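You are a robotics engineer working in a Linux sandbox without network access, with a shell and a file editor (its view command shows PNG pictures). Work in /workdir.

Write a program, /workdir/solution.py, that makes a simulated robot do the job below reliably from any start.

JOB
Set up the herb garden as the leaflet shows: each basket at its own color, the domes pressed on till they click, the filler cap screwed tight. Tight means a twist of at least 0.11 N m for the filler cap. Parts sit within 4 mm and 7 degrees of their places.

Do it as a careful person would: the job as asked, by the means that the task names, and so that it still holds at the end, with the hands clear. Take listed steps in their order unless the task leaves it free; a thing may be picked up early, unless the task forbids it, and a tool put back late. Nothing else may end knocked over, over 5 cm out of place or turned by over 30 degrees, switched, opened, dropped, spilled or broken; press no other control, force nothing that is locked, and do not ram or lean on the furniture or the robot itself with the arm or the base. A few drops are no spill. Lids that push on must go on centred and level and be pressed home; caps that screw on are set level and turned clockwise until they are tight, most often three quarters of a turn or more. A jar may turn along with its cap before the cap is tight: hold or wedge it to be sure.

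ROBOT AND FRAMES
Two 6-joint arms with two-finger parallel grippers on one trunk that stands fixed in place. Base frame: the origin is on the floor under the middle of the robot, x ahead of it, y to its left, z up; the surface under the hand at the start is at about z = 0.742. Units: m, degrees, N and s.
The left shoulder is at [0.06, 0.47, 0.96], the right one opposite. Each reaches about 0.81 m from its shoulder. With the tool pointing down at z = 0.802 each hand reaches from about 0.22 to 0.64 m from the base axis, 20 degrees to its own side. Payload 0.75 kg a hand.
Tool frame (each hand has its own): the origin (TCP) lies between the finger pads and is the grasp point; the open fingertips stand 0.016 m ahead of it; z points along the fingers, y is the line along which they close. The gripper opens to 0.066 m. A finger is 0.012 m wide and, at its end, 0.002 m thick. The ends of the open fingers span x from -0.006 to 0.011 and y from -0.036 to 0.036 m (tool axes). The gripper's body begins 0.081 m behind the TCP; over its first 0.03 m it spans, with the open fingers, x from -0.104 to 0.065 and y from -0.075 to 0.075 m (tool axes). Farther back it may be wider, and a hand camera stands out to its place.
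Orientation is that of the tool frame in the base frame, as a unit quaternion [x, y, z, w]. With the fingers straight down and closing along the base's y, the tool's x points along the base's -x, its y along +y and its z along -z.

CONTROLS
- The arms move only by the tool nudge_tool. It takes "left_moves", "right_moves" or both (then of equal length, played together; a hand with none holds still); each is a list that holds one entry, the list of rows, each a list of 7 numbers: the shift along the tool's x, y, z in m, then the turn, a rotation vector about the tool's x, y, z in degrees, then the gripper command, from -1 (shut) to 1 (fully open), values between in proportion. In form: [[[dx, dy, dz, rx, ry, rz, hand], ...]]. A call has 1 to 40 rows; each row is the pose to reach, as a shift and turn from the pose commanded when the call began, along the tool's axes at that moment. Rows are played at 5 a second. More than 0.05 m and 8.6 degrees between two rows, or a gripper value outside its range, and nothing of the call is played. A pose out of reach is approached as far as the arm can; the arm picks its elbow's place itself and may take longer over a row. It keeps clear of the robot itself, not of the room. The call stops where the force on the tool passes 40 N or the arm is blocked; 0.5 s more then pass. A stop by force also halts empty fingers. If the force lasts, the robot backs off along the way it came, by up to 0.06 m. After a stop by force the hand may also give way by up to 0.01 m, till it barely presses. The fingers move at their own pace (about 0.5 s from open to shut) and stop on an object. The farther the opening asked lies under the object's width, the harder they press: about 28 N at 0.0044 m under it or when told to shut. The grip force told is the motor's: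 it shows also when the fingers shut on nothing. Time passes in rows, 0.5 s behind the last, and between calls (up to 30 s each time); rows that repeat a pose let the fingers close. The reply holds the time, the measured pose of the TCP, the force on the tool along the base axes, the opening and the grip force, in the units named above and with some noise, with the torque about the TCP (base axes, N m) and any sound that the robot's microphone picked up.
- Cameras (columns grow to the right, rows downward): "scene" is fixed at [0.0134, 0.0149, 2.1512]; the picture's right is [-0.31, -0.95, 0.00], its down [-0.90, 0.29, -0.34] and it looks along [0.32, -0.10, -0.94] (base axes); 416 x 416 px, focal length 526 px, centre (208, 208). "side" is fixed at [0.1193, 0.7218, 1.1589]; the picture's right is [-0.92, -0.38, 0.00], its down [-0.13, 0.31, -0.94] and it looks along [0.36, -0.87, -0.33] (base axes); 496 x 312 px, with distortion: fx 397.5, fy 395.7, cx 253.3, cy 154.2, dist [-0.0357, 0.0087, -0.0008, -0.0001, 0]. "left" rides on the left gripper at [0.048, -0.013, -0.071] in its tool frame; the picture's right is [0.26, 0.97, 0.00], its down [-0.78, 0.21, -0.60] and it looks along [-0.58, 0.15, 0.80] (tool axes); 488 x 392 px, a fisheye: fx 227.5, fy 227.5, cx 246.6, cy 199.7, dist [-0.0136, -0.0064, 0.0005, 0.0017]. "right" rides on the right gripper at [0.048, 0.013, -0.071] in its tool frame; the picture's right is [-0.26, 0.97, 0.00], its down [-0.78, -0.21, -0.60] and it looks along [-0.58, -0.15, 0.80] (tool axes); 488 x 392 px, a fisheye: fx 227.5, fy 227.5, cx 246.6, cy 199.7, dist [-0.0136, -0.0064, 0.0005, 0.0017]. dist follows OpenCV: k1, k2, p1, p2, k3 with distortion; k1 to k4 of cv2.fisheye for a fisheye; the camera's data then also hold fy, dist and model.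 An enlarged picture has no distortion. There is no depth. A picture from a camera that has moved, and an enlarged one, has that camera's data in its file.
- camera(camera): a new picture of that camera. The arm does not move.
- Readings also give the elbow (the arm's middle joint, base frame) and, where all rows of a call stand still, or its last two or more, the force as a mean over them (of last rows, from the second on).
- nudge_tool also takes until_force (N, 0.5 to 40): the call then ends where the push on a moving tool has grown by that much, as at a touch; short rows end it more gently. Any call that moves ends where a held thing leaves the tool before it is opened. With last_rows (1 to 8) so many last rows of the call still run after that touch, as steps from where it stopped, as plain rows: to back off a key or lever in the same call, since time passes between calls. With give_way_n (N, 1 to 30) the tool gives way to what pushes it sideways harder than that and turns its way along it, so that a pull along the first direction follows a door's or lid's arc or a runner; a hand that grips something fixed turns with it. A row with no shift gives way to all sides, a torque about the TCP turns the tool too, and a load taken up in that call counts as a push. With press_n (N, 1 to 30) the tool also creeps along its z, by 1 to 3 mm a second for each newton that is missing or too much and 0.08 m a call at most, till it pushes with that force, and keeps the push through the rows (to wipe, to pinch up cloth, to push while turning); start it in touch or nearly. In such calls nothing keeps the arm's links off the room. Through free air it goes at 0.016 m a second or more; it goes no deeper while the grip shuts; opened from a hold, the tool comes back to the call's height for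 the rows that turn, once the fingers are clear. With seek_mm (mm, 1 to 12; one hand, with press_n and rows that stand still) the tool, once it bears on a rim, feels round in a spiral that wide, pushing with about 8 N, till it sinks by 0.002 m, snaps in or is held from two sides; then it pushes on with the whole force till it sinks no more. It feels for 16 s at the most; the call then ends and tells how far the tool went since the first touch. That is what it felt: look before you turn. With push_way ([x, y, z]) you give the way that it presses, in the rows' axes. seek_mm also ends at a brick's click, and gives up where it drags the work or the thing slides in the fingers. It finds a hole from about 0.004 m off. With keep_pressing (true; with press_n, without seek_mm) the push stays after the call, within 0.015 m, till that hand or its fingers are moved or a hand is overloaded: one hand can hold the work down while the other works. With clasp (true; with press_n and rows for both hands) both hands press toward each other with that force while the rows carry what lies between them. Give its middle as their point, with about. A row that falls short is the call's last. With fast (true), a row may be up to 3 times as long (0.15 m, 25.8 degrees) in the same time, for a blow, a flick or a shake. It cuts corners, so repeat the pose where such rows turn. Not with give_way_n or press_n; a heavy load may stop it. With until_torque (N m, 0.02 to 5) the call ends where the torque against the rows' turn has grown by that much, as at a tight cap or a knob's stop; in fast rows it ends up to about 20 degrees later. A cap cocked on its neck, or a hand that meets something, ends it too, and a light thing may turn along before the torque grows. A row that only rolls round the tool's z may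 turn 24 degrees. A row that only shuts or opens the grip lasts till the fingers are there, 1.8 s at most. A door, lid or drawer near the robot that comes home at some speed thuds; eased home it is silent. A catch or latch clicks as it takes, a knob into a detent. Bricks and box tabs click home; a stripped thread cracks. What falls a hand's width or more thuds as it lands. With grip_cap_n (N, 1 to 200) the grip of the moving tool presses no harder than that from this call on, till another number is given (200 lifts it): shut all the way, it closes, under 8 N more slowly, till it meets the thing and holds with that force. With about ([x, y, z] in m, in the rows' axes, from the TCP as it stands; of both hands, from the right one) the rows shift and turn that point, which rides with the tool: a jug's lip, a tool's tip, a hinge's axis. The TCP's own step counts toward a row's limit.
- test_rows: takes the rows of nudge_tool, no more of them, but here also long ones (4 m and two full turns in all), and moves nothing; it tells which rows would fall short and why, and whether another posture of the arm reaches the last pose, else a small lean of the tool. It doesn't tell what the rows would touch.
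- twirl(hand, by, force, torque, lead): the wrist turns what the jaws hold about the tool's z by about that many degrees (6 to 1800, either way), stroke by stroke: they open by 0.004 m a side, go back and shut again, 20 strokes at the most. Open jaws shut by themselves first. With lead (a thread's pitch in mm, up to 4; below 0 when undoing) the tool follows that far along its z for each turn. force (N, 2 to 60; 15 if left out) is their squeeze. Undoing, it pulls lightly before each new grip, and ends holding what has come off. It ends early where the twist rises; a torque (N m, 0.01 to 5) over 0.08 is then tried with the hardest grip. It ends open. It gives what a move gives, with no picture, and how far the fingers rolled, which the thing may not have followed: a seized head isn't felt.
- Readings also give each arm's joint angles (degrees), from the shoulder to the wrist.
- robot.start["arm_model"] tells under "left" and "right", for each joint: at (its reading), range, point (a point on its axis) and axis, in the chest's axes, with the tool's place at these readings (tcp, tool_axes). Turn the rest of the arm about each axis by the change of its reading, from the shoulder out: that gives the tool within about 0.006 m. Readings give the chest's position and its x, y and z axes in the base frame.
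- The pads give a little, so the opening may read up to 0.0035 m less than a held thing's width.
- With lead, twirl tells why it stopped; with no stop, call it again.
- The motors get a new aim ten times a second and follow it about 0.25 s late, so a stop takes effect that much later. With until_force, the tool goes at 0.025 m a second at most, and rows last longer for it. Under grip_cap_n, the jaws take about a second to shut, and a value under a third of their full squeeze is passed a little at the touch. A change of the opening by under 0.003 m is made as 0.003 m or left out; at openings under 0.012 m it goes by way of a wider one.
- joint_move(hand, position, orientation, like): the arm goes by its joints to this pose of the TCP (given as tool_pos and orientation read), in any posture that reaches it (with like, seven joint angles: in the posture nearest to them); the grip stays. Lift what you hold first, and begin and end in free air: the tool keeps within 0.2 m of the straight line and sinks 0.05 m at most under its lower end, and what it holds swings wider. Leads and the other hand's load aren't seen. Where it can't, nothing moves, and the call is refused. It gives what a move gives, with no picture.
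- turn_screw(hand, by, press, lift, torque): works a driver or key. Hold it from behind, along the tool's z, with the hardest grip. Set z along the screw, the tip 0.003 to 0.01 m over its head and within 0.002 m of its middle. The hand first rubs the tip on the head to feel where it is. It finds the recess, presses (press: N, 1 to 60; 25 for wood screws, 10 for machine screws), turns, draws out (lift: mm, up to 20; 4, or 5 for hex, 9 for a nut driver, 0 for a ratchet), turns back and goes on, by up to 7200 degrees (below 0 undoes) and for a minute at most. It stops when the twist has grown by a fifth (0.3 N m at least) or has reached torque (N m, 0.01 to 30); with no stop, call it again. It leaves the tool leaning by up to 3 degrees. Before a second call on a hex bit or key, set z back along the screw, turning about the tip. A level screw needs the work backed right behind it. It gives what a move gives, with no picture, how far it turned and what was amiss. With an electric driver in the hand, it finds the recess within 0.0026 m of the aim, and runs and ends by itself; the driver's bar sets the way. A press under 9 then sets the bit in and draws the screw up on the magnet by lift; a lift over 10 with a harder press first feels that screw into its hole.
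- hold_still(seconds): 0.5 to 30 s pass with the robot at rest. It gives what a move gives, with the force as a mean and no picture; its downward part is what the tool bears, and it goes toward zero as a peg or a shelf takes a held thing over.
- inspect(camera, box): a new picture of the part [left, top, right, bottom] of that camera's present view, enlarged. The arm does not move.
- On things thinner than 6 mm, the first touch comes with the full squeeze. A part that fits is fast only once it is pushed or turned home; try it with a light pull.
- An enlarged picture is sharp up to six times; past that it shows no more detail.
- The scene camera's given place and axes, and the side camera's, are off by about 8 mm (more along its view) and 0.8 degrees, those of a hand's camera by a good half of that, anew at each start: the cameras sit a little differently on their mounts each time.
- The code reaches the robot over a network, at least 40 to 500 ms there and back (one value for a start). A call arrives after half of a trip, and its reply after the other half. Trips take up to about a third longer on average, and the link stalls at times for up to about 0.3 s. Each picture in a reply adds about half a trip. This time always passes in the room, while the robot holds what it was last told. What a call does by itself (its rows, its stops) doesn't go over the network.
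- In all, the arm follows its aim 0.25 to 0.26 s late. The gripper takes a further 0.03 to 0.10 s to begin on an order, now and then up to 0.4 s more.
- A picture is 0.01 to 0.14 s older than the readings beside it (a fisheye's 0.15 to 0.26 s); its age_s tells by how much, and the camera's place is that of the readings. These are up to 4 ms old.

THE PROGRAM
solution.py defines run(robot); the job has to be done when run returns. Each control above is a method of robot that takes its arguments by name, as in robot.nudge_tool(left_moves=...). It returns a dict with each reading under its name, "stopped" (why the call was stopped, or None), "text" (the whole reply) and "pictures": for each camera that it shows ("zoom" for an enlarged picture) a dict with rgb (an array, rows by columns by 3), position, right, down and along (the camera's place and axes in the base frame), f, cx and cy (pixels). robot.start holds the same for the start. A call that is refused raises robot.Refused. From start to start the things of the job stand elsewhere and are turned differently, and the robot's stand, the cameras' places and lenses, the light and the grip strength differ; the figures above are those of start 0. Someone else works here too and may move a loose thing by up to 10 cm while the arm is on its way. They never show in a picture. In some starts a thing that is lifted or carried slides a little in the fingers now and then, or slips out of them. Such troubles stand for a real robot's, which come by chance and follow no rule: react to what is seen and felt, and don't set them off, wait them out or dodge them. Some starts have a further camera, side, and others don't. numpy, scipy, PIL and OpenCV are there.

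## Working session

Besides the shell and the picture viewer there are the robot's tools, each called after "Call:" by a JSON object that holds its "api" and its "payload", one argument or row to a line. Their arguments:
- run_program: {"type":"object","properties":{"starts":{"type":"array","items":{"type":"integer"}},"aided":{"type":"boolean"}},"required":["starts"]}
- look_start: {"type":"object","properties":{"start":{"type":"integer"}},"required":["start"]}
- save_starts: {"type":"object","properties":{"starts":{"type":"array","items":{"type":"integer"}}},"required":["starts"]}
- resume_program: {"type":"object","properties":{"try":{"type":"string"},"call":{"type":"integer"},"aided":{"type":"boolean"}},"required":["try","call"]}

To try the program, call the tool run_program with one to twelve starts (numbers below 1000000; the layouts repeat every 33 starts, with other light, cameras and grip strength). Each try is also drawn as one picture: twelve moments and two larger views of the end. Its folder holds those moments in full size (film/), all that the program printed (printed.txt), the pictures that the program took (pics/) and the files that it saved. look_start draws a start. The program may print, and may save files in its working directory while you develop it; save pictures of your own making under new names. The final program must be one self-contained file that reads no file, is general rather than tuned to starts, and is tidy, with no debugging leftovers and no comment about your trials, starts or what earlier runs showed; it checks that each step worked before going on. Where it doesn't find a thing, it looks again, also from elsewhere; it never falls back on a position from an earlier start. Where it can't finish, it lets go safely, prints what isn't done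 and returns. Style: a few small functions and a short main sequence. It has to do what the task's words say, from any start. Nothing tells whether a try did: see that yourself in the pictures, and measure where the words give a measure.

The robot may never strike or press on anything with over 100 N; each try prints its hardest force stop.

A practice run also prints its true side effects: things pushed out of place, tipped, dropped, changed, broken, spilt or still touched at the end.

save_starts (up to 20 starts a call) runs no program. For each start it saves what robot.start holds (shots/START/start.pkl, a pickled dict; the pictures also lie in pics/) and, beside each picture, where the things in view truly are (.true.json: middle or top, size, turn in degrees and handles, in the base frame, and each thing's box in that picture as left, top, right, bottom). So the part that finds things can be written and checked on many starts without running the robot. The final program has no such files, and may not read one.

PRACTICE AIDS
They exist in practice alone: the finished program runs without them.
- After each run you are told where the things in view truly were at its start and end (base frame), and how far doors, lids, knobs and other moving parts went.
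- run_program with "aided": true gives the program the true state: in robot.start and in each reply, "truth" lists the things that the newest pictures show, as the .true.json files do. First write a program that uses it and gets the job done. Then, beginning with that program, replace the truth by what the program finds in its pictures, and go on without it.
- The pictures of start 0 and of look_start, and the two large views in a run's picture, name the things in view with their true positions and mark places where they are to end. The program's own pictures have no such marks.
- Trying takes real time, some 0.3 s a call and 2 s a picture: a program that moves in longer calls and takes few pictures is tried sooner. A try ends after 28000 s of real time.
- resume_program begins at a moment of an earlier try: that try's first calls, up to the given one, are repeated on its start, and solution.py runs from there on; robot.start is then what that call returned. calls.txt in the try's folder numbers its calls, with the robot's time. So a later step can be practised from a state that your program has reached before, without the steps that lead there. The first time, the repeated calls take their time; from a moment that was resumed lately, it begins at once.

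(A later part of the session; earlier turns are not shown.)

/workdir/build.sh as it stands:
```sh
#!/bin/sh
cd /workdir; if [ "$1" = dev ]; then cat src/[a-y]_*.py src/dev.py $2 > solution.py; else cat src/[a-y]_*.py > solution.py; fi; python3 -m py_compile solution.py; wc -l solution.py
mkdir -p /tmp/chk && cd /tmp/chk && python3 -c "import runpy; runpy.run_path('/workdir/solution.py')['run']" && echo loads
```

```bash
cd /workdir && ./build.sh && cp -r src src_079 && cp solution.py final_079.py && wc solution.py && diff final_076.py solution.py
```

```text
2197 solution.py
loads
  2197  13542 104820 solution.py
1632c1632,1634
<     pictures = views(bench, nearest_arm(bench, part.middle), [(part.middle, heading, 35, 0.09) for heading in (-35, 0, 35)])
---
>     spots = [(part.middle, heading, *posture) for posture in ((35, 0.09), (5, 0.09), (-15, 0.11), (0, 0.16))
>              for heading in (-35, 0, 35)]
>     pictures = islice(views(bench, nearest_arm(bench, part.middle), spots), 3)
```

```bash
cd /workdir; grep -n "^import\|^from" solution.py; tail -60 solution.py
```

```text
6:from dataclasses import dataclass
7:from functools import cache, cached_property
8:from itertools import islice, product
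9:from operator import itemgetter
11:import cv2
12:import numpy as np
13:from scipy import ndimage
14:from scipy.optimize import linear_sum_assignment
15:from scipy.spatial import ConvexHull
16:from scipy.spatial.transform import Rotation
    if part.landing is None:
        find_struck(bench)
    if part.parent is bench.table and too_far(bench, part):
        bring_nearer(bench, part)
    elif not seat.holds(part):
        move(bench, part, seat)
    if not seat.holds(part):
        return False
    if seat.fasten:
        seat.fasten(bench, part, seat)
    elif not seat.above:
        seat.settle(part)
    return True


def attempt(work, bench, part, *seat):
    """Repeats a piece of work till it is done. After a trouble it frees the hands and finds the part again."""
    bench.link.clicks, troubled = 0, False
    for _ in range(12):
        try:
            if troubled:
                free_hands(bench)
                find_again(bench, part, *seat)
                troubled = False
            if work(bench, part, *seat):
                return
        except MISHAPS as trouble:
            print(f'{part.name}: {trouble}')
            troubled = True
    raise Trouble(f'the {part.name} could not be fitted')


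def withdraw(bench):
    """Takes the hands away. What they cannot put down is let go in the end."""
    for count in range(4):
        try:
            free_hands(bench)
            return call_up(bench, None)
        except MISHAPS as trouble:
            print(f'withdrawing: {trouble}')
        for arm in bench.arms:
            arm.load = None if count else arm.load


def run(robot):
    bench = Bench(robot)
    done = {bench.leaflet, bench.tank}
    try:
        look_around(bench)
        for part in bench.known(*done, bench.pump, bench.deck):
            if hemmed_in(bench, part):
                attempt(fetch, bench, part)
        for part, seat in steps(bench):
            stack = {other for other in bench.parts if part in (other, other.parent)}
            done -= stack
            attempt(install, bench, part, seat)
            done |= stack
    except MISHAPS as trouble:
        print(f'Stopped, as {trouble}. Not done:', ', '.join(part.name for part in bench.parts if part not in done))
    withdraw(bench)
```

Call:
{"api": "run_program", "payload": {
  "starts": [223,224,225,226,227,228,229,231,233,234,254,263]
}}

```text
start 223: the program ran to its end; ended at 1280 s after 777 calls; force stops 0; side effects: none; picture: runs/079_start223/film.png
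truly, at the start (base frame, m): herb garden tank middle [0.491, -0.022, 0.771], turned -111.0 degrees; garden pump middle [0.41, -0.229, 0.761], turned 126.0 degrees; herb garden deck middle [0.291, 0.264, 0.754], turned 93.0 degrees; green pod basket middle [0.345, -0.294, 0.763], turned -82.0 degrees; peat sponge middle [0.271, -0.266, 0.766], turned 44.0 degrees; yellow pod basket middle [0.243, 0.014, 0.763], turned -86.0 degrees; peat sponge middle [0.322, -0.028, 0.766], turned -89.0 degrees; blue pod basket middle [0.259, -0.346, 0.763], turned -6.0 degrees; peat sponge middle [0.32, -0.11, 0.766], turned -95.0 degrees; purple pod basket middle [0.258, -0.154, 0.763], turned 144.0 degrees; peat sponge middle [0.297, 0.037, 0.766], turned 11.0 degrees; orange pod basket middle [0.244, -0.085, 0.763], turned -91.0 degrees; peat sponge middle [0.248, 0.075, 0.766], turned 32.0 degrees; lamp post middle [0.36, -0.438, 0.746], turned -68.0 degrees; grow lamp middle [0.535, -0.372, 0.754], turned -93.0 degrees; filler cap middle [0.424, -0.326, 0.747], turned -80.0 degrees
truly, at the end (base frame, m): herb garden tank middle [0.49, -0.023, 0.771], turned -111.0 degrees; garden pump middle [0.527, 0.037, 0.767], turned 69.0 degrees; herb garden deck middle [0.479, -0.019, 0.814], turned -111.0 degrees; green pod basket middle [0.509, 0.093, 0.798], turned -43.0 degrees; peat sponge middle [0.426, -0.12, 0.804], turned 47.0 degrees; yellow pod basket middle [0.488, 0.039, 0.798], turned -4.0 degrees; peat sponge middle [0.467, -0.013, 0.804], turned -98.0 degrees; blue pod basket middle [0.468, -0.013, 0.798], turned -57.0 degrees; peat sponge middle [0.448, -0.068, 0.804], turned -80.0 degrees; purple pod basket middle [0.448, -0.068, 0.798], turned 70.0 degrees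; peat sponge middle [0.488, 0.039, 0.804], turned -27.0 degrees; orange pod basket middle [0.426, -0.12, 0.798], turned -63.0 degrees; peat sponge middle [0.509, 0.093, 0.804], turned 74.0 degrees; lamp post middle [0.54, -0.042, 0.849], turned -111.0 degrees; grow lamp middle [0.495, -0.025, 0.916], turned -111.0 degrees; filler cap middle [0.474, -0.124, 0.818], turned -57.0 degrees

start 224: the program ran to its end; ended at 1238 s after 680 calls; force stops 0; side effects: none; picture: runs/079_start224/film.png
truly, at the start (base frame, m): herb garden tank middle [0.45, -0.072, 0.78], turned -80.0 degrees; garden pump middle [0.495, -0.262, 0.77], turned 20.0 degrees; herb garden deck middle [0.24, 0.14, 0.762], turned -78.0 degrees; green pod basket middle [0.278, -0.288, 0.772], turned -77.0 degrees; peat sponge middle [0.549, 0.131, 0.775], turned -68.0 degrees; yellow pod basket middle [0.287, -0.067, 0.772], turned -61.0 degrees; peat sponge middle [0.469, 0.139, 0.775], turned -47.0 degrees; blue pod basket middle [0.387, -0.384, 0.772], turned 99.0 degrees; peat sponge middle [0.561, 0.015, 0.775], turned -159.0 degrees; purple pod basket middle [0.363, -0.202, 0.772], turned -85.0 degrees; peat sponge middle [0.309, -0.422, 0.775], turned -99.0 degrees; orange pod basket middle [0.271, -0.227, 0.772], turned -76.0 degrees; peat sponge middle [0.401, -0.286, 0.775], turned -49.0 degrees; lamp post middle [0.387, -0.501, 0.755], turned -92.0 degrees; grow lamp middle [0.671, -0.414, 0.762], turned -148.0 degrees; filler cap middle [0.475, -0.376, 0.755], turned -83.0 degrees
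truly, at the end (base frame, m): herb garden tank middle [0.449, -0.072, 0.78], turned -80.0 degrees; herb garden deck middle [0.438, -0.075, 0.822], turned -80.0 degrees; green pod basket middle [0.406, 0.036, 0.807], turned -141.0 degrees; peat sponge middle [0.416, -0.021, 0.813], turned -68.0 degrees; yellow pod basket middle [0.416, -0.021, 0.807], turned -61.0 degrees; peat sponge middle [0.406, 0.036, 0.813], turned -11.0 degrees; blue pod basket middle [0.426, -0.076, 0.807], turned 117.0 degrees; peat sponge middle [0.427, -0.075, 0.813], turned -165.0 degrees; purple pod basket middle [0.437, -0.134, 0.807], turned -62.0 degrees; peat sponge middle [0.447, -0.19, 0.813], turned -73.0 degrees; orange pod basket middle [0.447, -0.19, 0.807], turned -78.0 degrees; peat sponge middle [0.437, -0.134, 0.813], turned -68.0 degrees; lamp post middle [0.502, -0.063, 0.857], turned 100.0 degrees; grow lamp middle [0.455, -0.072, 0.924], turned -80.0 degrees; filler cap middle [0.489, -0.167, 0.826], turned -58.0 degrees; pod dome middle [0.406, 0.036, 0.837], turned -144.0 degrees
pump: stopped in row 5 (right hand): the held thing left the tool; the commanded pose is now the measured one

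start 225: the program ran to its end; ended at 1471 s after 748 calls; force stops 0; side effects: none; picture: runs/079_start225/film.png
truly, at the start (base frame, m): herb garden tank middle [0.47, -0.074, 0.763], turned -79.0 degrees; garden pump middle [0.585, -0.079, 0.753], turned 176.0 degrees; herb garden deck middle [0.24, 0.162, 0.746], turned -85.0 degrees; green pod basket middle [0.292, -0.306, 0.755], turned -166.0 degrees; peat sponge middle [0.448, 0.146, 0.758], turned 2.0 degrees; yellow pod basket middle [0.324, -0.058, 0.755], turned 42.0 degrees; peat sponge middle [0.389, -0.165, 0.758], turned -86.0 degrees; blue pod basket middle [0.359, -0.412, 0.755], turned 99.0 degrees; peat sponge middle [0.463, -0.264, 0.758], turned -4.0 degrees; purple pod basket middle [0.348, -0.222, 0.755], turned -74.0 degrees; peat sponge middle [0.407, -0.277, 0.758], turned -66.0 degrees; orange pod basket middle [0.279, -0.198, 0.755], turned -60.0 degrees; peat sponge middle [0.599, -0.188, 0.758], turned 49.0 degrees; lamp post middle [0.464, -0.497, 0.738], turned -69.0 degrees; grow lamp middle [0.612, -0.385, 0.746], turned -81.0 degrees; filler cap middle [0.483, -0.382, 0.739], turned 148.0 degrees
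truly, at the end (base frame, m): herb garden tank middle [0.469, -0.074, 0.763], turned -79.0 degrees; garden pump middle [0.468, -0.003, 0.759], turned 99.0 degrees; herb garden deck middle [0.458, -0.076, 0.806], turned -79.0 degrees; green pod basket middle [0.424, 0.034, 0.79], turned 54.0 degrees; peat sponge middle [0.424, 0.035, 0.796], turned -8.0 degrees; yellow pod basket middle [0.436, -0.024, 0.79], turned 41.0 degrees; peat sponge middle [0.437, -0.024, 0.796], turned -63.0 degrees; blue pod basket middle [0.446, -0.078, 0.79], turned 83.0 degrees; peat sponge middle [0.457, -0.133, 0.796], turned -69.0 degrees; purple pod basket middle [0.457, -0.133, 0.79], turned -80.0 degrees; peat sponge middle [0.468, -0.189, 0.796], turned -66.0 degrees; orange pod basket middle [0.467, -0.189, 0.79], turned -61.0 degrees; peat sponge middle [0.445, -0.077, 0.796], turned 83.0 degrees; lamp post middle [0.522, -0.064, 0.841], turned -79.0 degrees; grow lamp middle [0.475, -0.073, 0.908], turned -79.0 degrees; filler cap middle [0.509, -0.168, 0.81], turned 175.0 degrees

start 226: the program ran to its end; ended at 1225 s after 737 calls; force stops 0; side effects: none; picture: runs/079_start226/film.png
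truly, at the start (base frame, m): herb garden tank middle [0.507, -0.07, 0.778], turned 115.0 degrees; garden pump middle [0.375, -0.339, 0.768], turned 154.0 degrees; herb garden deck middle [0.245, 0.152, 0.761], turned -80.0 degrees; green pod basket middle [0.301, -0.303, 0.77], turned -86.0 degrees; peat sponge middle [0.479, -0.27, 0.773], turned -80.0 degrees; yellow pod basket middle [0.313, -0.046, 0.77], turned -102.0 degrees; peat sponge middle [0.328, -0.133, 0.773], turned 22.0 degrees; blue pod basket middle [0.291, -0.378, 0.77], turned -78.0 degrees; peat sponge middle [0.342, -0.2, 0.773], turned -65.0 degrees; purple pod basket middle [0.275, -0.23, 0.77], turned 42.0 degrees; peat sponge middle [0.372, -0.122, 0.773], turned 155.0 degrees; orange pod basket middle [0.274, -0.14, 0.77], turned -86.0 degrees; peat sponge middle [0.437, -0.31, 0.773], turned 85.0 degrees; lamp post middle [0.444, -0.489, 0.753], turned -63.0 degrees; grow lamp middle [0.631, -0.372, 0.761], turned 121.0 degrees; filler cap middle [0.48, -0.394, 0.754], turned -70.0 degrees
truly, at the end (base frame, m): herb garden tank middle [0.507, -0.069, 0.778], turned 115.0 degrees; garden pump middle [0.526, -0.136, 0.774], turned 115.0 degrees; herb garden deck middle [0.519, -0.063, 0.821], turned 115.0 degrees; green pod basket middle [0.577, -0.162, 0.805], turned 75.0 degrees; peat sponge middle [0.552, -0.11, 0.811], turned -138.0 degrees; yellow pod basket middle [0.553, -0.109, 0.805], turned -154.0 degrees; peat sponge middle [0.504, -0.006, 0.811], turned 37.0 degrees; blue pod basket middle [0.529, -0.06, 0.805], turned -140.0 degrees; peat sponge middle [0.529, -0.059, 0.811], turned -133.0 degrees; purple pod basket middle [0.505, -0.006, 0.805], turned -155.0 degrees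; peat sponge middle [0.481, 0.045, 0.811], turned 170.0 degrees; orange pod basket middle [0.481, 0.045, 0.805], turned -82.0 degrees; peat sponge middle [0.578, -0.162, 0.811], turned 34.0 degrees; lamp post middle [0.458, -0.092, 0.856], turned 115.0 degrees; grow lamp middle [0.502, -0.072, 0.923], turned 115.0 degrees; filler cap middle [0.447, 0.013, 0.825], turned -90.0 degrees
dome: it is not between the fingers

start 227: the program ran to its end; ended at 1387 s after 684 calls; force stops 0; side effects: none; picture: runs/079_start227/film.png
truly, at the start (base frame, m): herb garden tank middle [0.475, 0.028, 0.764], turned -90.0 degrees; garden pump middle [0.389, -0.3, 0.754], turned 14.0 degrees; herb garden deck middle [0.317, 0.291, 0.747], turned -95.0 degrees; green pod basket middle [0.324, -0.172, 0.756], turned -173.0 degrees; peat sponge middle [0.482, 0.399, 0.759], turned 106.0 degrees; yellow pod basket middle [0.35, -0.02, 0.756], turned -91.0 degrees; peat sponge middle [0.509, 0.244, 0.759], turned -141.0 degrees; blue pod basket middle [0.264, -0.326, 0.756], turned -178.0 degrees; peat sponge middle [0.298, -0.082, 0.759], turned -38.0 degrees; purple pod basket middle [0.245, -0.136, 0.756], turned -92.0 degrees; peat sponge middle [0.602, -0.042, 0.759], turned -8.0 degrees; orange pod basket middle [0.317, 0.068, 0.756], turned -81.0 degrees; peat sponge middle [0.331, -0.301, 0.759], turned 133.0 degrees; lamp post middle [0.3, -0.381, 0.739], turned -97.0 degrees; grow lamp middle [0.519, -0.291, 0.747], turned -87.0 degrees; filler cap middle [0.32, -0.231, 0.74], turned -176.0 degrees
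truly, at the end (base frame, m): herb garden tank middle [0.474, 0.029, 0.764], turned -89.0 degrees; garden pump middle [0.484, 0.099, 0.76], turned 93.0 degrees; herb garden deck middle [0.462, 0.027, 0.807], turned -89.0 degrees; green pod basket middle [0.448, 0.14, 0.791], turned -129.0 degrees; peat sponge middle [0.447, 0.14, 0.797], turned 86.0 degrees; yellow pod basket middle [0.45, 0.083, 0.791], turned -90.0 degrees; peat sponge middle [0.451, 0.083, 0.797], turned -141.0 degrees; blue pod basket middle [0.45, 0.029, 0.791], turned 1.0 degrees; peat sponge middle [0.452, -0.031, 0.797], turned -39.0 degrees; purple pod basket middle [0.452, -0.031, 0.791], turned 171.0 degrees; peat sponge middle [0.451, 0.028, 0.797], turned -21.0 degrees; orange pod basket middle [0.454, -0.088, 0.791], turned -99.0 degrees; peat sponge middle [0.454, -0.087, 0.797], turned 158.0 degrees; lamp post middle [0.527, 0.03, 0.842], turned -89.0 degrees; grow lamp middle [0.479, 0.029, 0.909], turned -89.0 degrees; filler cap middle [0.497, -0.072, 0.811], turned 92.0 degrees
pump: it is not where it was

start 228: the program ran to its end; ended at 1451 s after 884 calls; force stops 0; side effects: none; picture: runs/079_start228/film.png
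truly, at the start (base frame, m): herb garden tank middle [0.602, -0.125, 0.776], turned -71.0 degrees; garden pump middle [0.515, -0.333, 0.766], turned 13.0 degrees; herb garden deck middle [0.351, 0.152, 0.758], turned -82.0 degrees; green pod basket middle [0.39, -0.345, 0.768], turned -90.0 degrees; peat sponge middle [0.479, -0.224, 0.771], turned -52.0 degrees; yellow pod basket middle [0.381, -0.097, 0.768], turned 99.0 degrees; peat sponge middle [0.44, -0.11, 0.771], turned -102.0 degrees; blue pod basket middle [0.441, -0.427, 0.768], turned 110.0 degrees; peat sponge middle [0.357, -0.296, 0.771], turned -176.0 degrees; purple pod basket middle [0.414, -0.241, 0.768], turned -59.0 degrees; peat sponge middle [0.404, -0.559, 0.771], turned -170.0 degrees; orange pod basket middle [0.391, -0.167, 0.768], turned -84.0 degrees; peat sponge middle [0.458, -0.337, 0.771], turned 57.0 degrees; lamp post middle [0.492, -0.504, 0.751], turned -81.0 degrees; grow lamp middle [0.661, -0.42, 0.758], turned -94.0 degrees; filler cap middle [0.545, -0.419, 0.751], turned -81.0 degrees
truly, at the end (base frame, m): herb garden tank middle [0.602, -0.125, 0.776], turned -71.0 degrees; garden pump middle [0.59, -0.055, 0.772], turned -72.0 degrees; herb garden deck middle [0.591, -0.129, 0.818], turned -72.0 degrees; green pod basket middle [0.544, -0.023, 0.803], turned 19.0 degrees; peat sponge middle [0.561, -0.081, 0.809], turned 69.0 degrees; yellow pod basket middle [0.561, -0.08, 0.803], turned 113.0 degrees; peat sponge middle [0.545, -0.023, 0.809], turned -54.0 degrees; blue pod basket middle [0.58, -0.132, 0.803], turned -154.0 degrees; peat sponge middle [0.58, -0.132, 0.809], turned -22.0 degrees; purple pod basket middle [0.598, -0.186, 0.803], turned -22.0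 degrees; peat sponge middle [0.615, -0.242, 0.809], turned -75.0 degrees; orange pod basket middle [0.615, -0.242, 0.803], turned -53.0 degrees; peat sponge middle [0.597, -0.187, 0.809], turned 109.0 degrees; lamp post middle [0.653, -0.108, 0.853], turned 109.0 degrees; grow lamp middle [0.607, -0.123, 0.92], turned -71.0 degrees; filler cap middle [0.654, -0.213, 0.822], turned 12.0 degrees
orange basket: it is not between the fingers

start 229: the program ran to its end; ended at 1388 s after 736 calls; force stops 0; side effects: none; picture: runs/079_start229/film.png
truly, at the start (base frame, m): herb garden tank middle [0.434, -0.236, 0.774], turned -93.0 degrees; garden pump middle [0.416, -0.437, 0.764], turned -123.0 degrees; herb garden deck middle [0.291, 0.029, 0.757], turned -93.0 degrees; green pod basket middle [0.23, -0.392, 0.766], turned 178.0 degrees; peat sponge middle [0.304, -0.327, 0.769], turned 70.0 degrees; yellow pod basket middle [0.234, -0.236, 0.766], turned -88.0 degrees; peat sponge middle [0.578, -0.34, 0.769], turned 58.0 degrees; blue pod basket middle [0.208, -0.467, 0.766], turned -82.0 degrees; peat sponge middle [0.594, -0.238, 0.769], turned -74.0 degrees; purple pod basket middle [0.228, -0.309, 0.766], turned -91.0 degrees; peat sponge middle [0.289, -0.665, 0.769], turned 152.0 degrees; orange pod basket middle [0.302, -0.245, 0.766], turned -39.0 degrees; peat sponge middle [0.35, -0.43, 0.769], turned -7.0 degrees; lamp post middle [0.255, -0.585, 0.749], turned -87.0 degrees; grow lamp middle [0.515, -0.567, 0.757], turned -93.0 degrees; filler cap middle [0.344, -0.478, 0.75], turned 162.0 degrees
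truly, at the end (base frame, m): herb garden tank middle [0.433, -0.236, 0.774], turned -94.0 degrees; garden pump middle [0.449, -0.167, 0.77], turned 86.0 degrees; herb garden deck middle [0.421, -0.235, 0.817], turned -94.0 degrees; green pod basket middle [0.417, -0.121, 0.801], turned -143.0 degrees; peat sponge middle [0.414, -0.178, 0.807], turned 100.0 degrees; yellow pod basket middle [0.414, -0.177, 0.801], turned -44.0 degrees; peat sponge middle [0.411, -0.235, 0.807], turned 60.0 degrees; blue pod basket middle [0.411, -0.234, 0.801], turned -58.0 degrees; peat sponge middle [0.416, -0.121, 0.807], turned -52.0 degrees; purple pod basket middle [0.407, -0.292, 0.801], turned -61.0 degrees; peat sponge middle [0.404, -0.348, 0.807], turned -137.0 degrees; orange pod basket middle [0.403, -0.349, 0.801], turned -58.0 degrees; peat sponge middle [0.407, -0.291, 0.807], turned 23.0 degrees; lamp post middle [0.486, -0.24, 0.851], turned -94.0 degrees; grow lamp middle [0.438, -0.237, 0.918], turned -94.0 degrees; filler cap middle [0.448, -0.337, 0.821], turned 128.0 degrees
dome: it is not where it was
dome: it is not where it was

start 231: the program ran to its end; ended at 1332 s after 738 calls; force stops 0; side effects: none; picture: runs/079_start231/film.png
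truly, at the start (base frame, m): herb garden tank middle [0.5, -0.164, 0.779], turned -95.0 degrees; garden pump middle [0.311, -0.258, 0.769], turned -159.0 degrees; herb garden deck middle [0.38, 0.162, 0.762], turned -94.0 degrees; green pod basket middle [0.219, -0.346, 0.771], turned -82.0 degrees; peat sponge middle [0.336, -0.202, 0.774], turned -164.0 degrees; yellow pod basket middle [0.257, -0.078, 0.771], turned -111.0 degrees; peat sponge middle [0.32, -0.147, 0.774], turned -79.0 degrees; blue pod basket middle [0.312, -0.342, 0.771], turned 9.0 degrees; peat sponge middle [0.389, -0.341, 0.774], turned 112.0 degrees; purple pod basket middle [0.237, -0.226, 0.771], turned -102.0 degrees; peat sponge middle [0.281, -0.576, 0.774], turned 72.0 degrees; orange pod basket middle [0.264, -0.156, 0.771], turned -14.0 degrees; peat sponge middle [0.612, -0.411, 0.774], turned 19.0 degrees; lamp post middle [0.306, -0.472, 0.754], turned -102.0 degrees; grow lamp middle [0.494, -0.518, 0.762], turned 79.0 degrees; filler cap middle [0.371, -0.416, 0.755], turned 23.0 degrees
truly, at the end (base frame, m): herb garden tank middle [0.5, -0.164, 0.779], turned -95.0 degrees; garden pump middle [0.518, -0.096, 0.775], turned 85.0 degrees; herb garden deck middle [0.489, -0.164, 0.822], turned -95.0 degrees; green pod basket middle [0.485, -0.05, 0.806], turned 122.0 degrees; peat sponge middle [0.481, -0.107, 0.812], turned 180.0 degrees; yellow pod basket middle [0.482, -0.107, 0.806], turned -157.0 degrees; peat sponge middle [0.486, -0.05, 0.812], turned 64.0 degrees; blue pod basket middle [0.478, -0.163, 0.806], turned 17.0 degrees; peat sponge middle [0.478, -0.163, 0.812], turned 105.0 degrees; purple pod basket middle [0.473, -0.218, 0.806], turned -77.0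 degrees; peat sponge middle [0.467, -0.275, 0.812], turned 123.0 degrees; orange pod basket middle [0.468, -0.275, 0.806], turned -40.0 degrees; peat sponge middle [0.473, -0.219, 0.812], turned 11.0 degrees; lamp post middle [0.553, -0.169, 0.856], turned 85.0 degrees; grow lamp middle [0.506, -0.165, 0.923], turned -95.0 degrees; filler cap middle [0.513, -0.266, 0.826], turned 33.0 degrees

start 233: the program ran to its end; ended at 1401 s after 767 calls; force stops 0; side effects: none; picture: runs/079_start233/film.png
truly, at the start (base frame, m): herb garden tank middle [0.521, -0.077, 0.779], turned -81.0 degrees; garden pump middle [0.638, -0.157, 0.769], turned -170.0 degrees; herb garden deck middle [0.295, 0.165, 0.761], turned -79.0 degrees; green pod basket middle [0.363, -0.311, 0.771], turned -107.0 degrees; peat sponge middle [0.669, -0.241, 0.774], turned 62.0 degrees; yellow pod basket middle [0.334, -0.041, 0.771], turned 143.0 degrees; peat sponge middle [0.444, -0.206, 0.774], turned 28.0 degrees; blue pod basket middle [0.352, -0.394, 0.771], turned -169.0 degrees; peat sponge middle [0.626, -0.059, 0.774], turned -36.0 degrees; purple pod basket middle [0.383, -0.225, 0.771], turned -112.0 degrees; peat sponge middle [0.61, -0.248, 0.774], turned 4.0 degrees; orange pod basket middle [0.383, -0.157, 0.771], turned -86.0 degrees; peat sponge middle [0.324, -0.26, 0.774], turned 16.0 degrees; lamp post middle [0.454, -0.476, 0.754], turned -61.0 degrees; grow lamp middle [0.724, -0.365, 0.761], turned 5.0 degrees; filler cap middle [0.485, -0.381, 0.754], turned 113.0 degrees
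truly, at the end (base frame, m): herb garden tank middle [0.521, -0.078, 0.779], turned -81.0 degrees; garden pump middle [0.522, -0.007, 0.775], turned -81.0 degrees; herb garden deck middle [0.51, -0.08, 0.821], turned -81.0 degrees; green pod basket middle [0.479, 0.031, 0.806], turned 143.0 degrees; peat sponge middle [0.489, -0.027, 0.812], turned 100.0 degrees; yellow pod basket middle [0.489, -0.028, 0.806], turned 153.0 degrees; peat sponge middle [0.479, 0.032, 0.812], turned 98.0 degrees; blue pod basket middle [0.499, -0.082, 0.806], turned -76.0 degrees; peat sponge middle [0.516, -0.195, 0.812], turned 34.0 degrees; purple pod basket middle [0.507, -0.138, 0.806], turned -116.0 degrees; peat sponge middle [0.499, -0.081, 0.812], turned -9.0 degrees; orange pod basket middle [0.516, -0.195, 0.806], turned -116.0 degrees; peat sponge middle [0.507, -0.138, 0.812], turned 64.0 degrees; lamp post middle [0.573, -0.069, 0.856], turned -81.0 degrees; grow lamp middle [0.526, -0.076, 0.923], turned -81.0 degrees; filler cap middle [0.558, -0.174, 0.825], turned 167.0 degrees
deck: stopped in row 7 (right hand): the held thing left the tool; the commanded pose is now the measured one
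filler cap: something is in the way

start 234: the program ran to its end; ended at 1301 s after 740 calls; force stops 1, the hardest at 40 N; side effects: none; picture: runs/079_start234/film.png
truly, at the start (base frame, m): herb garden tank middle [0.475, -0.034, 0.768], turned 94.0 degrees; garden pump middle [0.449, -0.25, 0.758], turned -60.0 degrees; herb garden deck middle [0.285, 0.178, 0.751], turned -79.0 degrees; green pod basket middle [0.411, -0.324, 0.76], turned -53.0 degrees; peat sponge middle [0.363, -0.052, 0.763], turned -79.0 degrees; yellow pod basket middle [0.282, -0.027, 0.76], turned 74.0 degrees; peat sponge middle [0.618, -0.062, 0.763], turned 114.0 degrees; blue pod basket middle [0.428, -0.396, 0.76], turned 174.0 degrees; peat sponge middle [0.349, -0.119, 0.763], turned 6.0 degrees; purple pod basket middle [0.377, -0.167, 0.76], turned -86.0 degrees; peat sponge middle [0.329, -0.284, 0.763], turned 7.0 degrees; orange pod basket middle [0.314, -0.216, 0.76], turned -82.0 degrees; peat sponge middle [0.47, -0.447, 0.763], turned -80.0 degrees; lamp post middle [0.356, -0.458, 0.743], turned -84.0 degrees; grow lamp middle [0.665, -0.346, 0.751], turned -56.0 degrees; filler cap middle [0.492, -0.369, 0.744], turned -167.0 degrees
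truly, at the end (base frame, m): herb garden tank middle [0.475, -0.033, 0.768], turned 94.0 degrees; garden pump middle [0.468, -0.105, 0.764], turned -85.0 degrees; herb garden deck middle [0.488, -0.031, 0.811], turned 94.0 degrees; green pod basket middle [0.51, -0.143, 0.795], turned 96.0 degrees; peat sponge middle [0.489, 0.084, 0.801], turned -77.0 degrees; yellow pod basket middle [0.504, -0.088, 0.795], turned 49.0 degrees; peat sponge middle [0.511, -0.143, 0.801], turned -10.0 degrees; blue pod basket middle [0.499, -0.03, 0.795], turned 140.0 degrees; peat sponge middle [0.493, 0.027, 0.801], turned 58.0 degrees; purple pod basket middle [0.494, 0.027, 0.795], turned -121.0 degrees; peat sponge middle [0.499, -0.03, 0.801], turned -49.0 degrees; orange pod basket middle [0.49, 0.084, 0.795], turned -42.0 degrees; peat sponge middle [0.503, -0.087, 0.801], turned -60.0 degrees; lamp post middle [0.421, -0.038, 0.846], turned -86.0 degrees; grow lamp middle [0.469, -0.034, 0.913], turned 94.0 degrees; filler cap middle [0.447, 0.066, 0.815], turned 2.0 degrees
green basket: it is not where it was
dome: stopped in row 4 (left hand): the force on the tool passed its limit at 40 N (the readings are from after the stop); the commanded pose is now the measured one

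start 254: the program ran to its end; ended at 1255 s after 797 calls; force stops 0; side effects: none; picture: runs/079_start254/film.png
truly, at the start (base frame, m): herb garden tank middle [0.447, -0.083, 0.774], turned -82.0 degrees; garden pump middle [0.351, -0.522, 0.764], turned 154.0 degrees; herb garden deck middle [0.251, 0.113, 0.756], turned -79.0 degrees; green pod basket middle [0.311, -0.303, 0.766], turned -65.0 degrees; peat sponge middle [0.565, 0.152, 0.769], turned -76.0 degrees; yellow pod basket middle [0.319, -0.091, 0.766], turned -149.0 degrees; peat sponge middle [0.469, 0.13, 0.769], turned 78.0 degrees; blue pod basket middle [0.288, -0.377, 0.766], turned -149.0 degrees; peat sponge middle [0.55, -0.014, 0.769], turned 112.0 degrees; purple pod basket middle [0.294, -0.23, 0.766], turned 63.0 degrees; peat sponge middle [0.377, -0.297, 0.769], turned -107.0 degrees; orange pod basket middle [0.233, -0.131, 0.766], turned -76.0 degrees; peat sponge middle [0.35, -0.378, 0.769], turned 114.0 degrees; lamp post middle [0.371, -0.462, 0.749], turned -82.0 degrees; grow lamp middle [0.603, -0.396, 0.756], turned -169.0 degrees; filler cap middle [0.41, -0.381, 0.749], turned 44.0 degrees
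truly, at the end (base frame, m): herb garden tank middle [0.447, -0.083, 0.774], turned -82.0 degrees; garden pump middle [0.449, -0.012, 0.77], turned -82.0 degrees; herb garden deck middle [0.436, -0.083, 0.816], turned -82.0 degrees; green pod basket middle [0.406, 0.029, 0.801], turned 28.0 degrees; peat sponge middle [0.407, 0.028, 0.807], turned -103.0 degrees; yellow pod basket middle [0.415, -0.028, 0.801], turned -154.0 degrees; peat sponge middle [0.414, -0.028, 0.807], turned 107.0 degrees; blue pod basket middle [0.423, -0.085, 0.801], turned -126.0 degrees; peat sponge middle [0.422, -0.085, 0.807], turned 60.0 degrees; purple pod basket middle [0.431, -0.141, 0.801], turned 58.0 degrees; peat sponge middle [0.43, -0.142, 0.807], turned -95.0 degrees; orange pod basket middle [0.441, -0.197, 0.801], turned -42.0 degrees; peat sponge middle [0.441, -0.197, 0.807], turned 126.0 degrees; lamp post middle [0.5, -0.075, 0.851], turned 98.0 degrees; grow lamp middle [0.453, -0.082, 0.918], turned -82.0 degrees; filler cap middle [0.483, -0.177, 0.82], turned 69.0 degrees
deck: stopped in row 7 (right hand): the held thing left the tool; the commanded pose is now the measured one
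post: stopped in row 7 (right hand): the held thing left the tool; the commanded pose is now the measured one

start 263: the program ran to its end; ended at 1317 s after 814 calls; force stops 0; side effects: none; picture: runs/079_start263/film.png
truly, at the start (base frame, m): herb garden tank middle [0.524, 0.026, 0.768], turned -81.0 degrees; garden pump middle [0.555, -0.171, 0.758], turned 82.0 degrees; herb garden deck middle [0.305, 0.292, 0.75], turned -78.0 degrees; green pod basket middle [0.364, -0.168, 0.76], turned -88.0 degrees; peat sponge middle [0.586, 0.381, 0.763], turned -12.0 degrees; yellow pod basket middle [0.309, 0.057, 0.76], turned 90.0 degrees; peat sponge middle [0.416, -0.061, 0.763], turned -34.0 degrees; blue pod basket middle [0.47, -0.213, 0.76], turned -175.0 degrees; peat sponge middle [0.666, 0.207, 0.763], turned 101.0 degrees; purple pod basket middle [0.413, 0.028, 0.76], turned -88.0 degrees; peat sponge middle [0.347, -0.098, 0.763], turned 152.0 degrees; orange pod basket middle [0.328, -0.03, 0.76], turned -103.0 degrees; peat sponge middle [0.386, -0.277, 0.763], turned 123.0 degrees; lamp post middle [0.537, -0.376, 0.743], turned -85.0 degrees; grow lamp middle [0.726, -0.245, 0.75], turned -102.0 degrees; filler cap middle [0.482, -0.325, 0.743], turned -4.0 degrees
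truly, at the end (base frame, m): herb garden tank middle [0.523, 0.025, 0.768], turned -82.0 degrees; garden pump middle [0.525, 0.095, 0.764], turned -82.0 degrees; herb garden deck middle [0.512, 0.023, 0.81], turned -82.0 degrees; green pod basket middle [0.483, 0.135, 0.795], turned -19.0 degrees; peat sponge middle [0.483, 0.135, 0.801], turned -29.0 degrees; yellow pod basket middle [0.492, 0.077, 0.795], turned 116.0 degrees; peat sponge middle [0.5, 0.023, 0.801], turned -9.0 degrees; blue pod basket middle [0.5, 0.023, 0.795], turned 151.0 degrees; peat sponge middle [0.491, 0.078, 0.801], turned 115.0 degrees; purple pod basket middle [0.507, -0.036, 0.795], turned -79.0 degrees; peat sponge middle [0.508, -0.036, 0.801], turned 96.0 degrees; orange pod basket middle [0.518, -0.09, 0.795], turned -123.0 degrees; peat sponge middle [0.518, -0.091, 0.801], turned 73.0 degrees; lamp post middle [0.576, 0.033, 0.845], turned -82.0 degrees; grow lamp middle [0.529, 0.026, 0.912], turned -82.0 degrees; filler cap middle [0.56, -0.071, 0.814], turned 169.0 degrees
```

```bash
cd /workdir; cat ends.py; cat side.py; python3 ends.py 079
```

```text
"""ends.py run : last hand pictures after the lamp and the domes -> v/a.png"""
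import sys,glob,cv2,mont,numpy as np
ims=[]
for d in sorted(glob.glob(f'runs/{int(sys.argv[1]):03d}_*')):
    im=cv2.imread(d+'/film.png')[600:,:640]; f=cv2.imread(sorted(glob.glob(d+'/film/*'))[-1])
    hsv=cv2.cvtColor(f,cv2.COLOR_BGR2HSV); m=(im[...,0]>200)&(im[...,1]<60)&(im[...,2]>200)
    ys,xs=np.nonzero(m); cx,cy=int(np.median(xs)),int(np.median(ys))
    c=cv2.resize(cv2.getRectSubPix(f,(130,110),(cx,cy)),None,fx=3,fy=3,interpolation=cv2.INTER_CUBIC); cv2.putText(c,d.split('start')[1],(3,18),0,.6,(0,255,255),2); ims.append(c)
mont.mont(ims,'v/a.png',4)
import sys,glob,cv2,mont,json,numpy as np
ims=[]
for d in sorted(glob.glob(f'runs/{int(sys.argv[1]):03d}_*')):
    n=lambda f:int(f.split('/')[-1].split('_')[0])
    f=min((max(glob.glob(f'{d}/pics/*_{c}.png'),key=n) for c in ('left','right')),key=n)
    c=cv2.resize(cv2.imread(f)[10:200,130:370],None,fx=1.7,fy=1.7,interpolation=cv2.INTER_CUBIC); cv2.putText(c,d.split('start')[1],(3,18),0,.6,(0,255,255),2); ims.append(c)
mont.mont(ims,'v/a.png',4)
```

View /workdir/v/a.png

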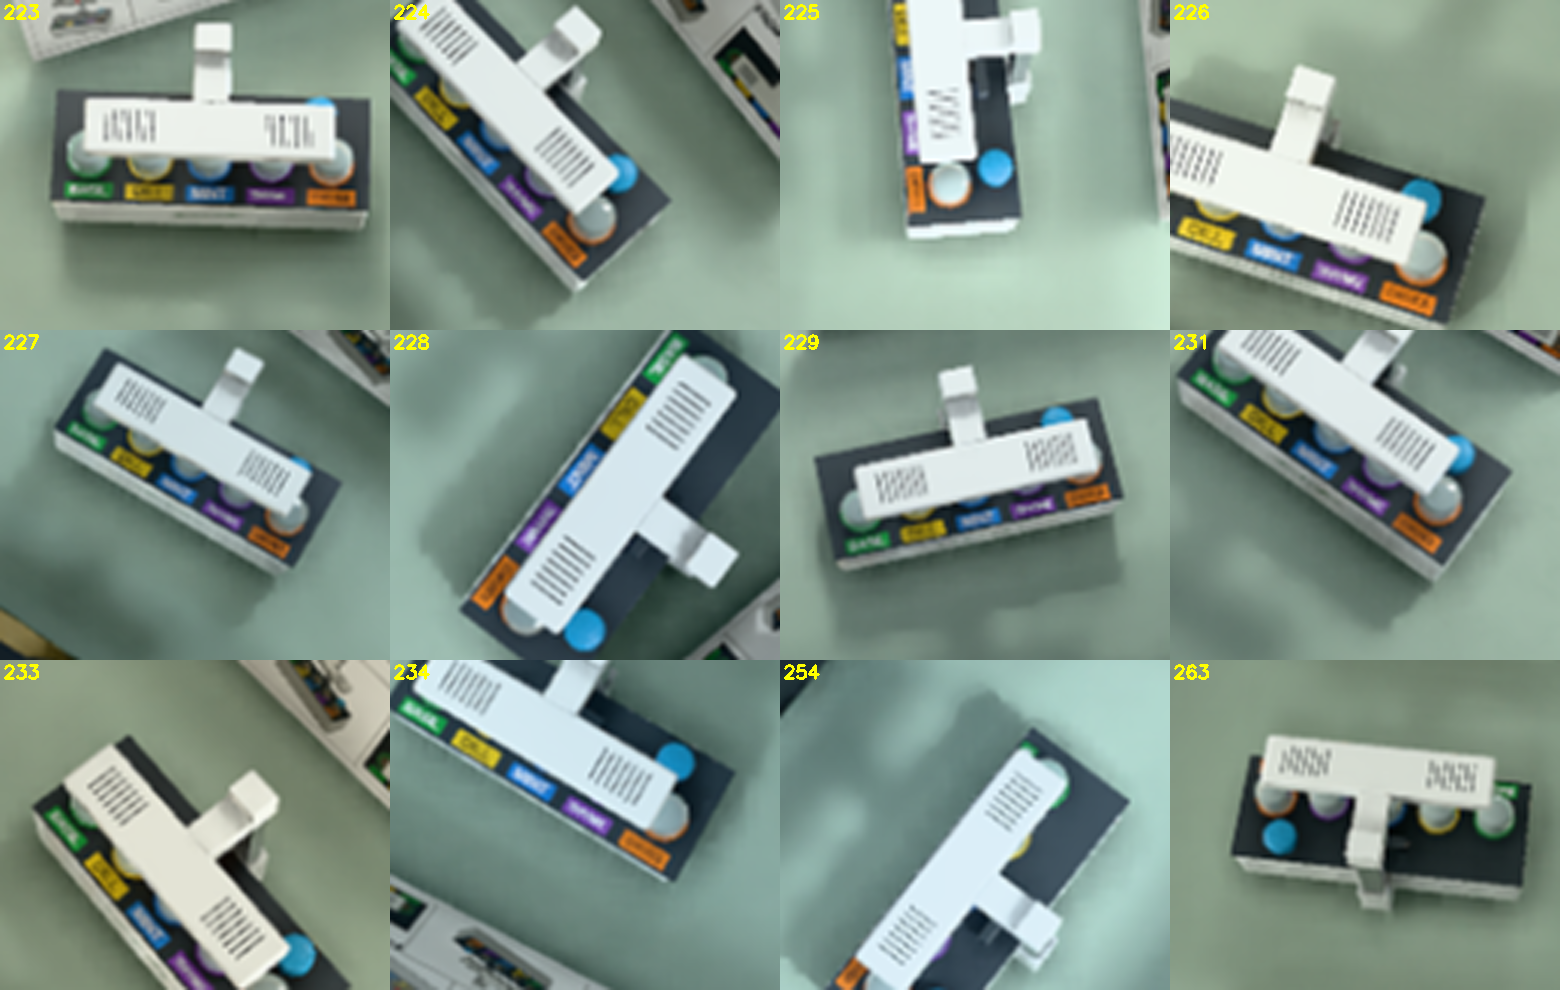

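```bash
cd /workdir && python3 side.py 079; cat tw.py; python3 tw.py 079 2>&1 | tail -30; ls runs/079_start234; head -5 runs/079_start234/calls.txt
```

```text
import glob,sys,re,numpy as np
for run in sys.argv[1:]:
  for f in sorted(glob.glob(f'runs/{int(run):03d}_*/dev.txt')):
    st=f.split('start')[1].split('/')[0]; S=[]; cur=[]; g=0
    for l in open(f):
        w=l.split()
        if w[3]=='twist': cur.append(int(round(100*float(w[4]))))
        elif w[3]=='grip' and w[4]=='(0,': g=w[-1]
        elif w[3]=='STROKE': z=l.split('] [')[1].split()[2]; S.append((g,cur,z)); cur=[]
    if S: print(st,len(S),'|',' | '.join(f"{g}N {' '.join(map(str,c))} z{z}" for g,c,z in S[-2:]))
calls.txt
film
film.png
pics
printed.txt
solution.py
1 0.9 s joint_move
2 2.6 s nudge_tool
3 3.5 s joint_move
4 4.9 s nudge_tool
5 9.2 s nudge_tool
```

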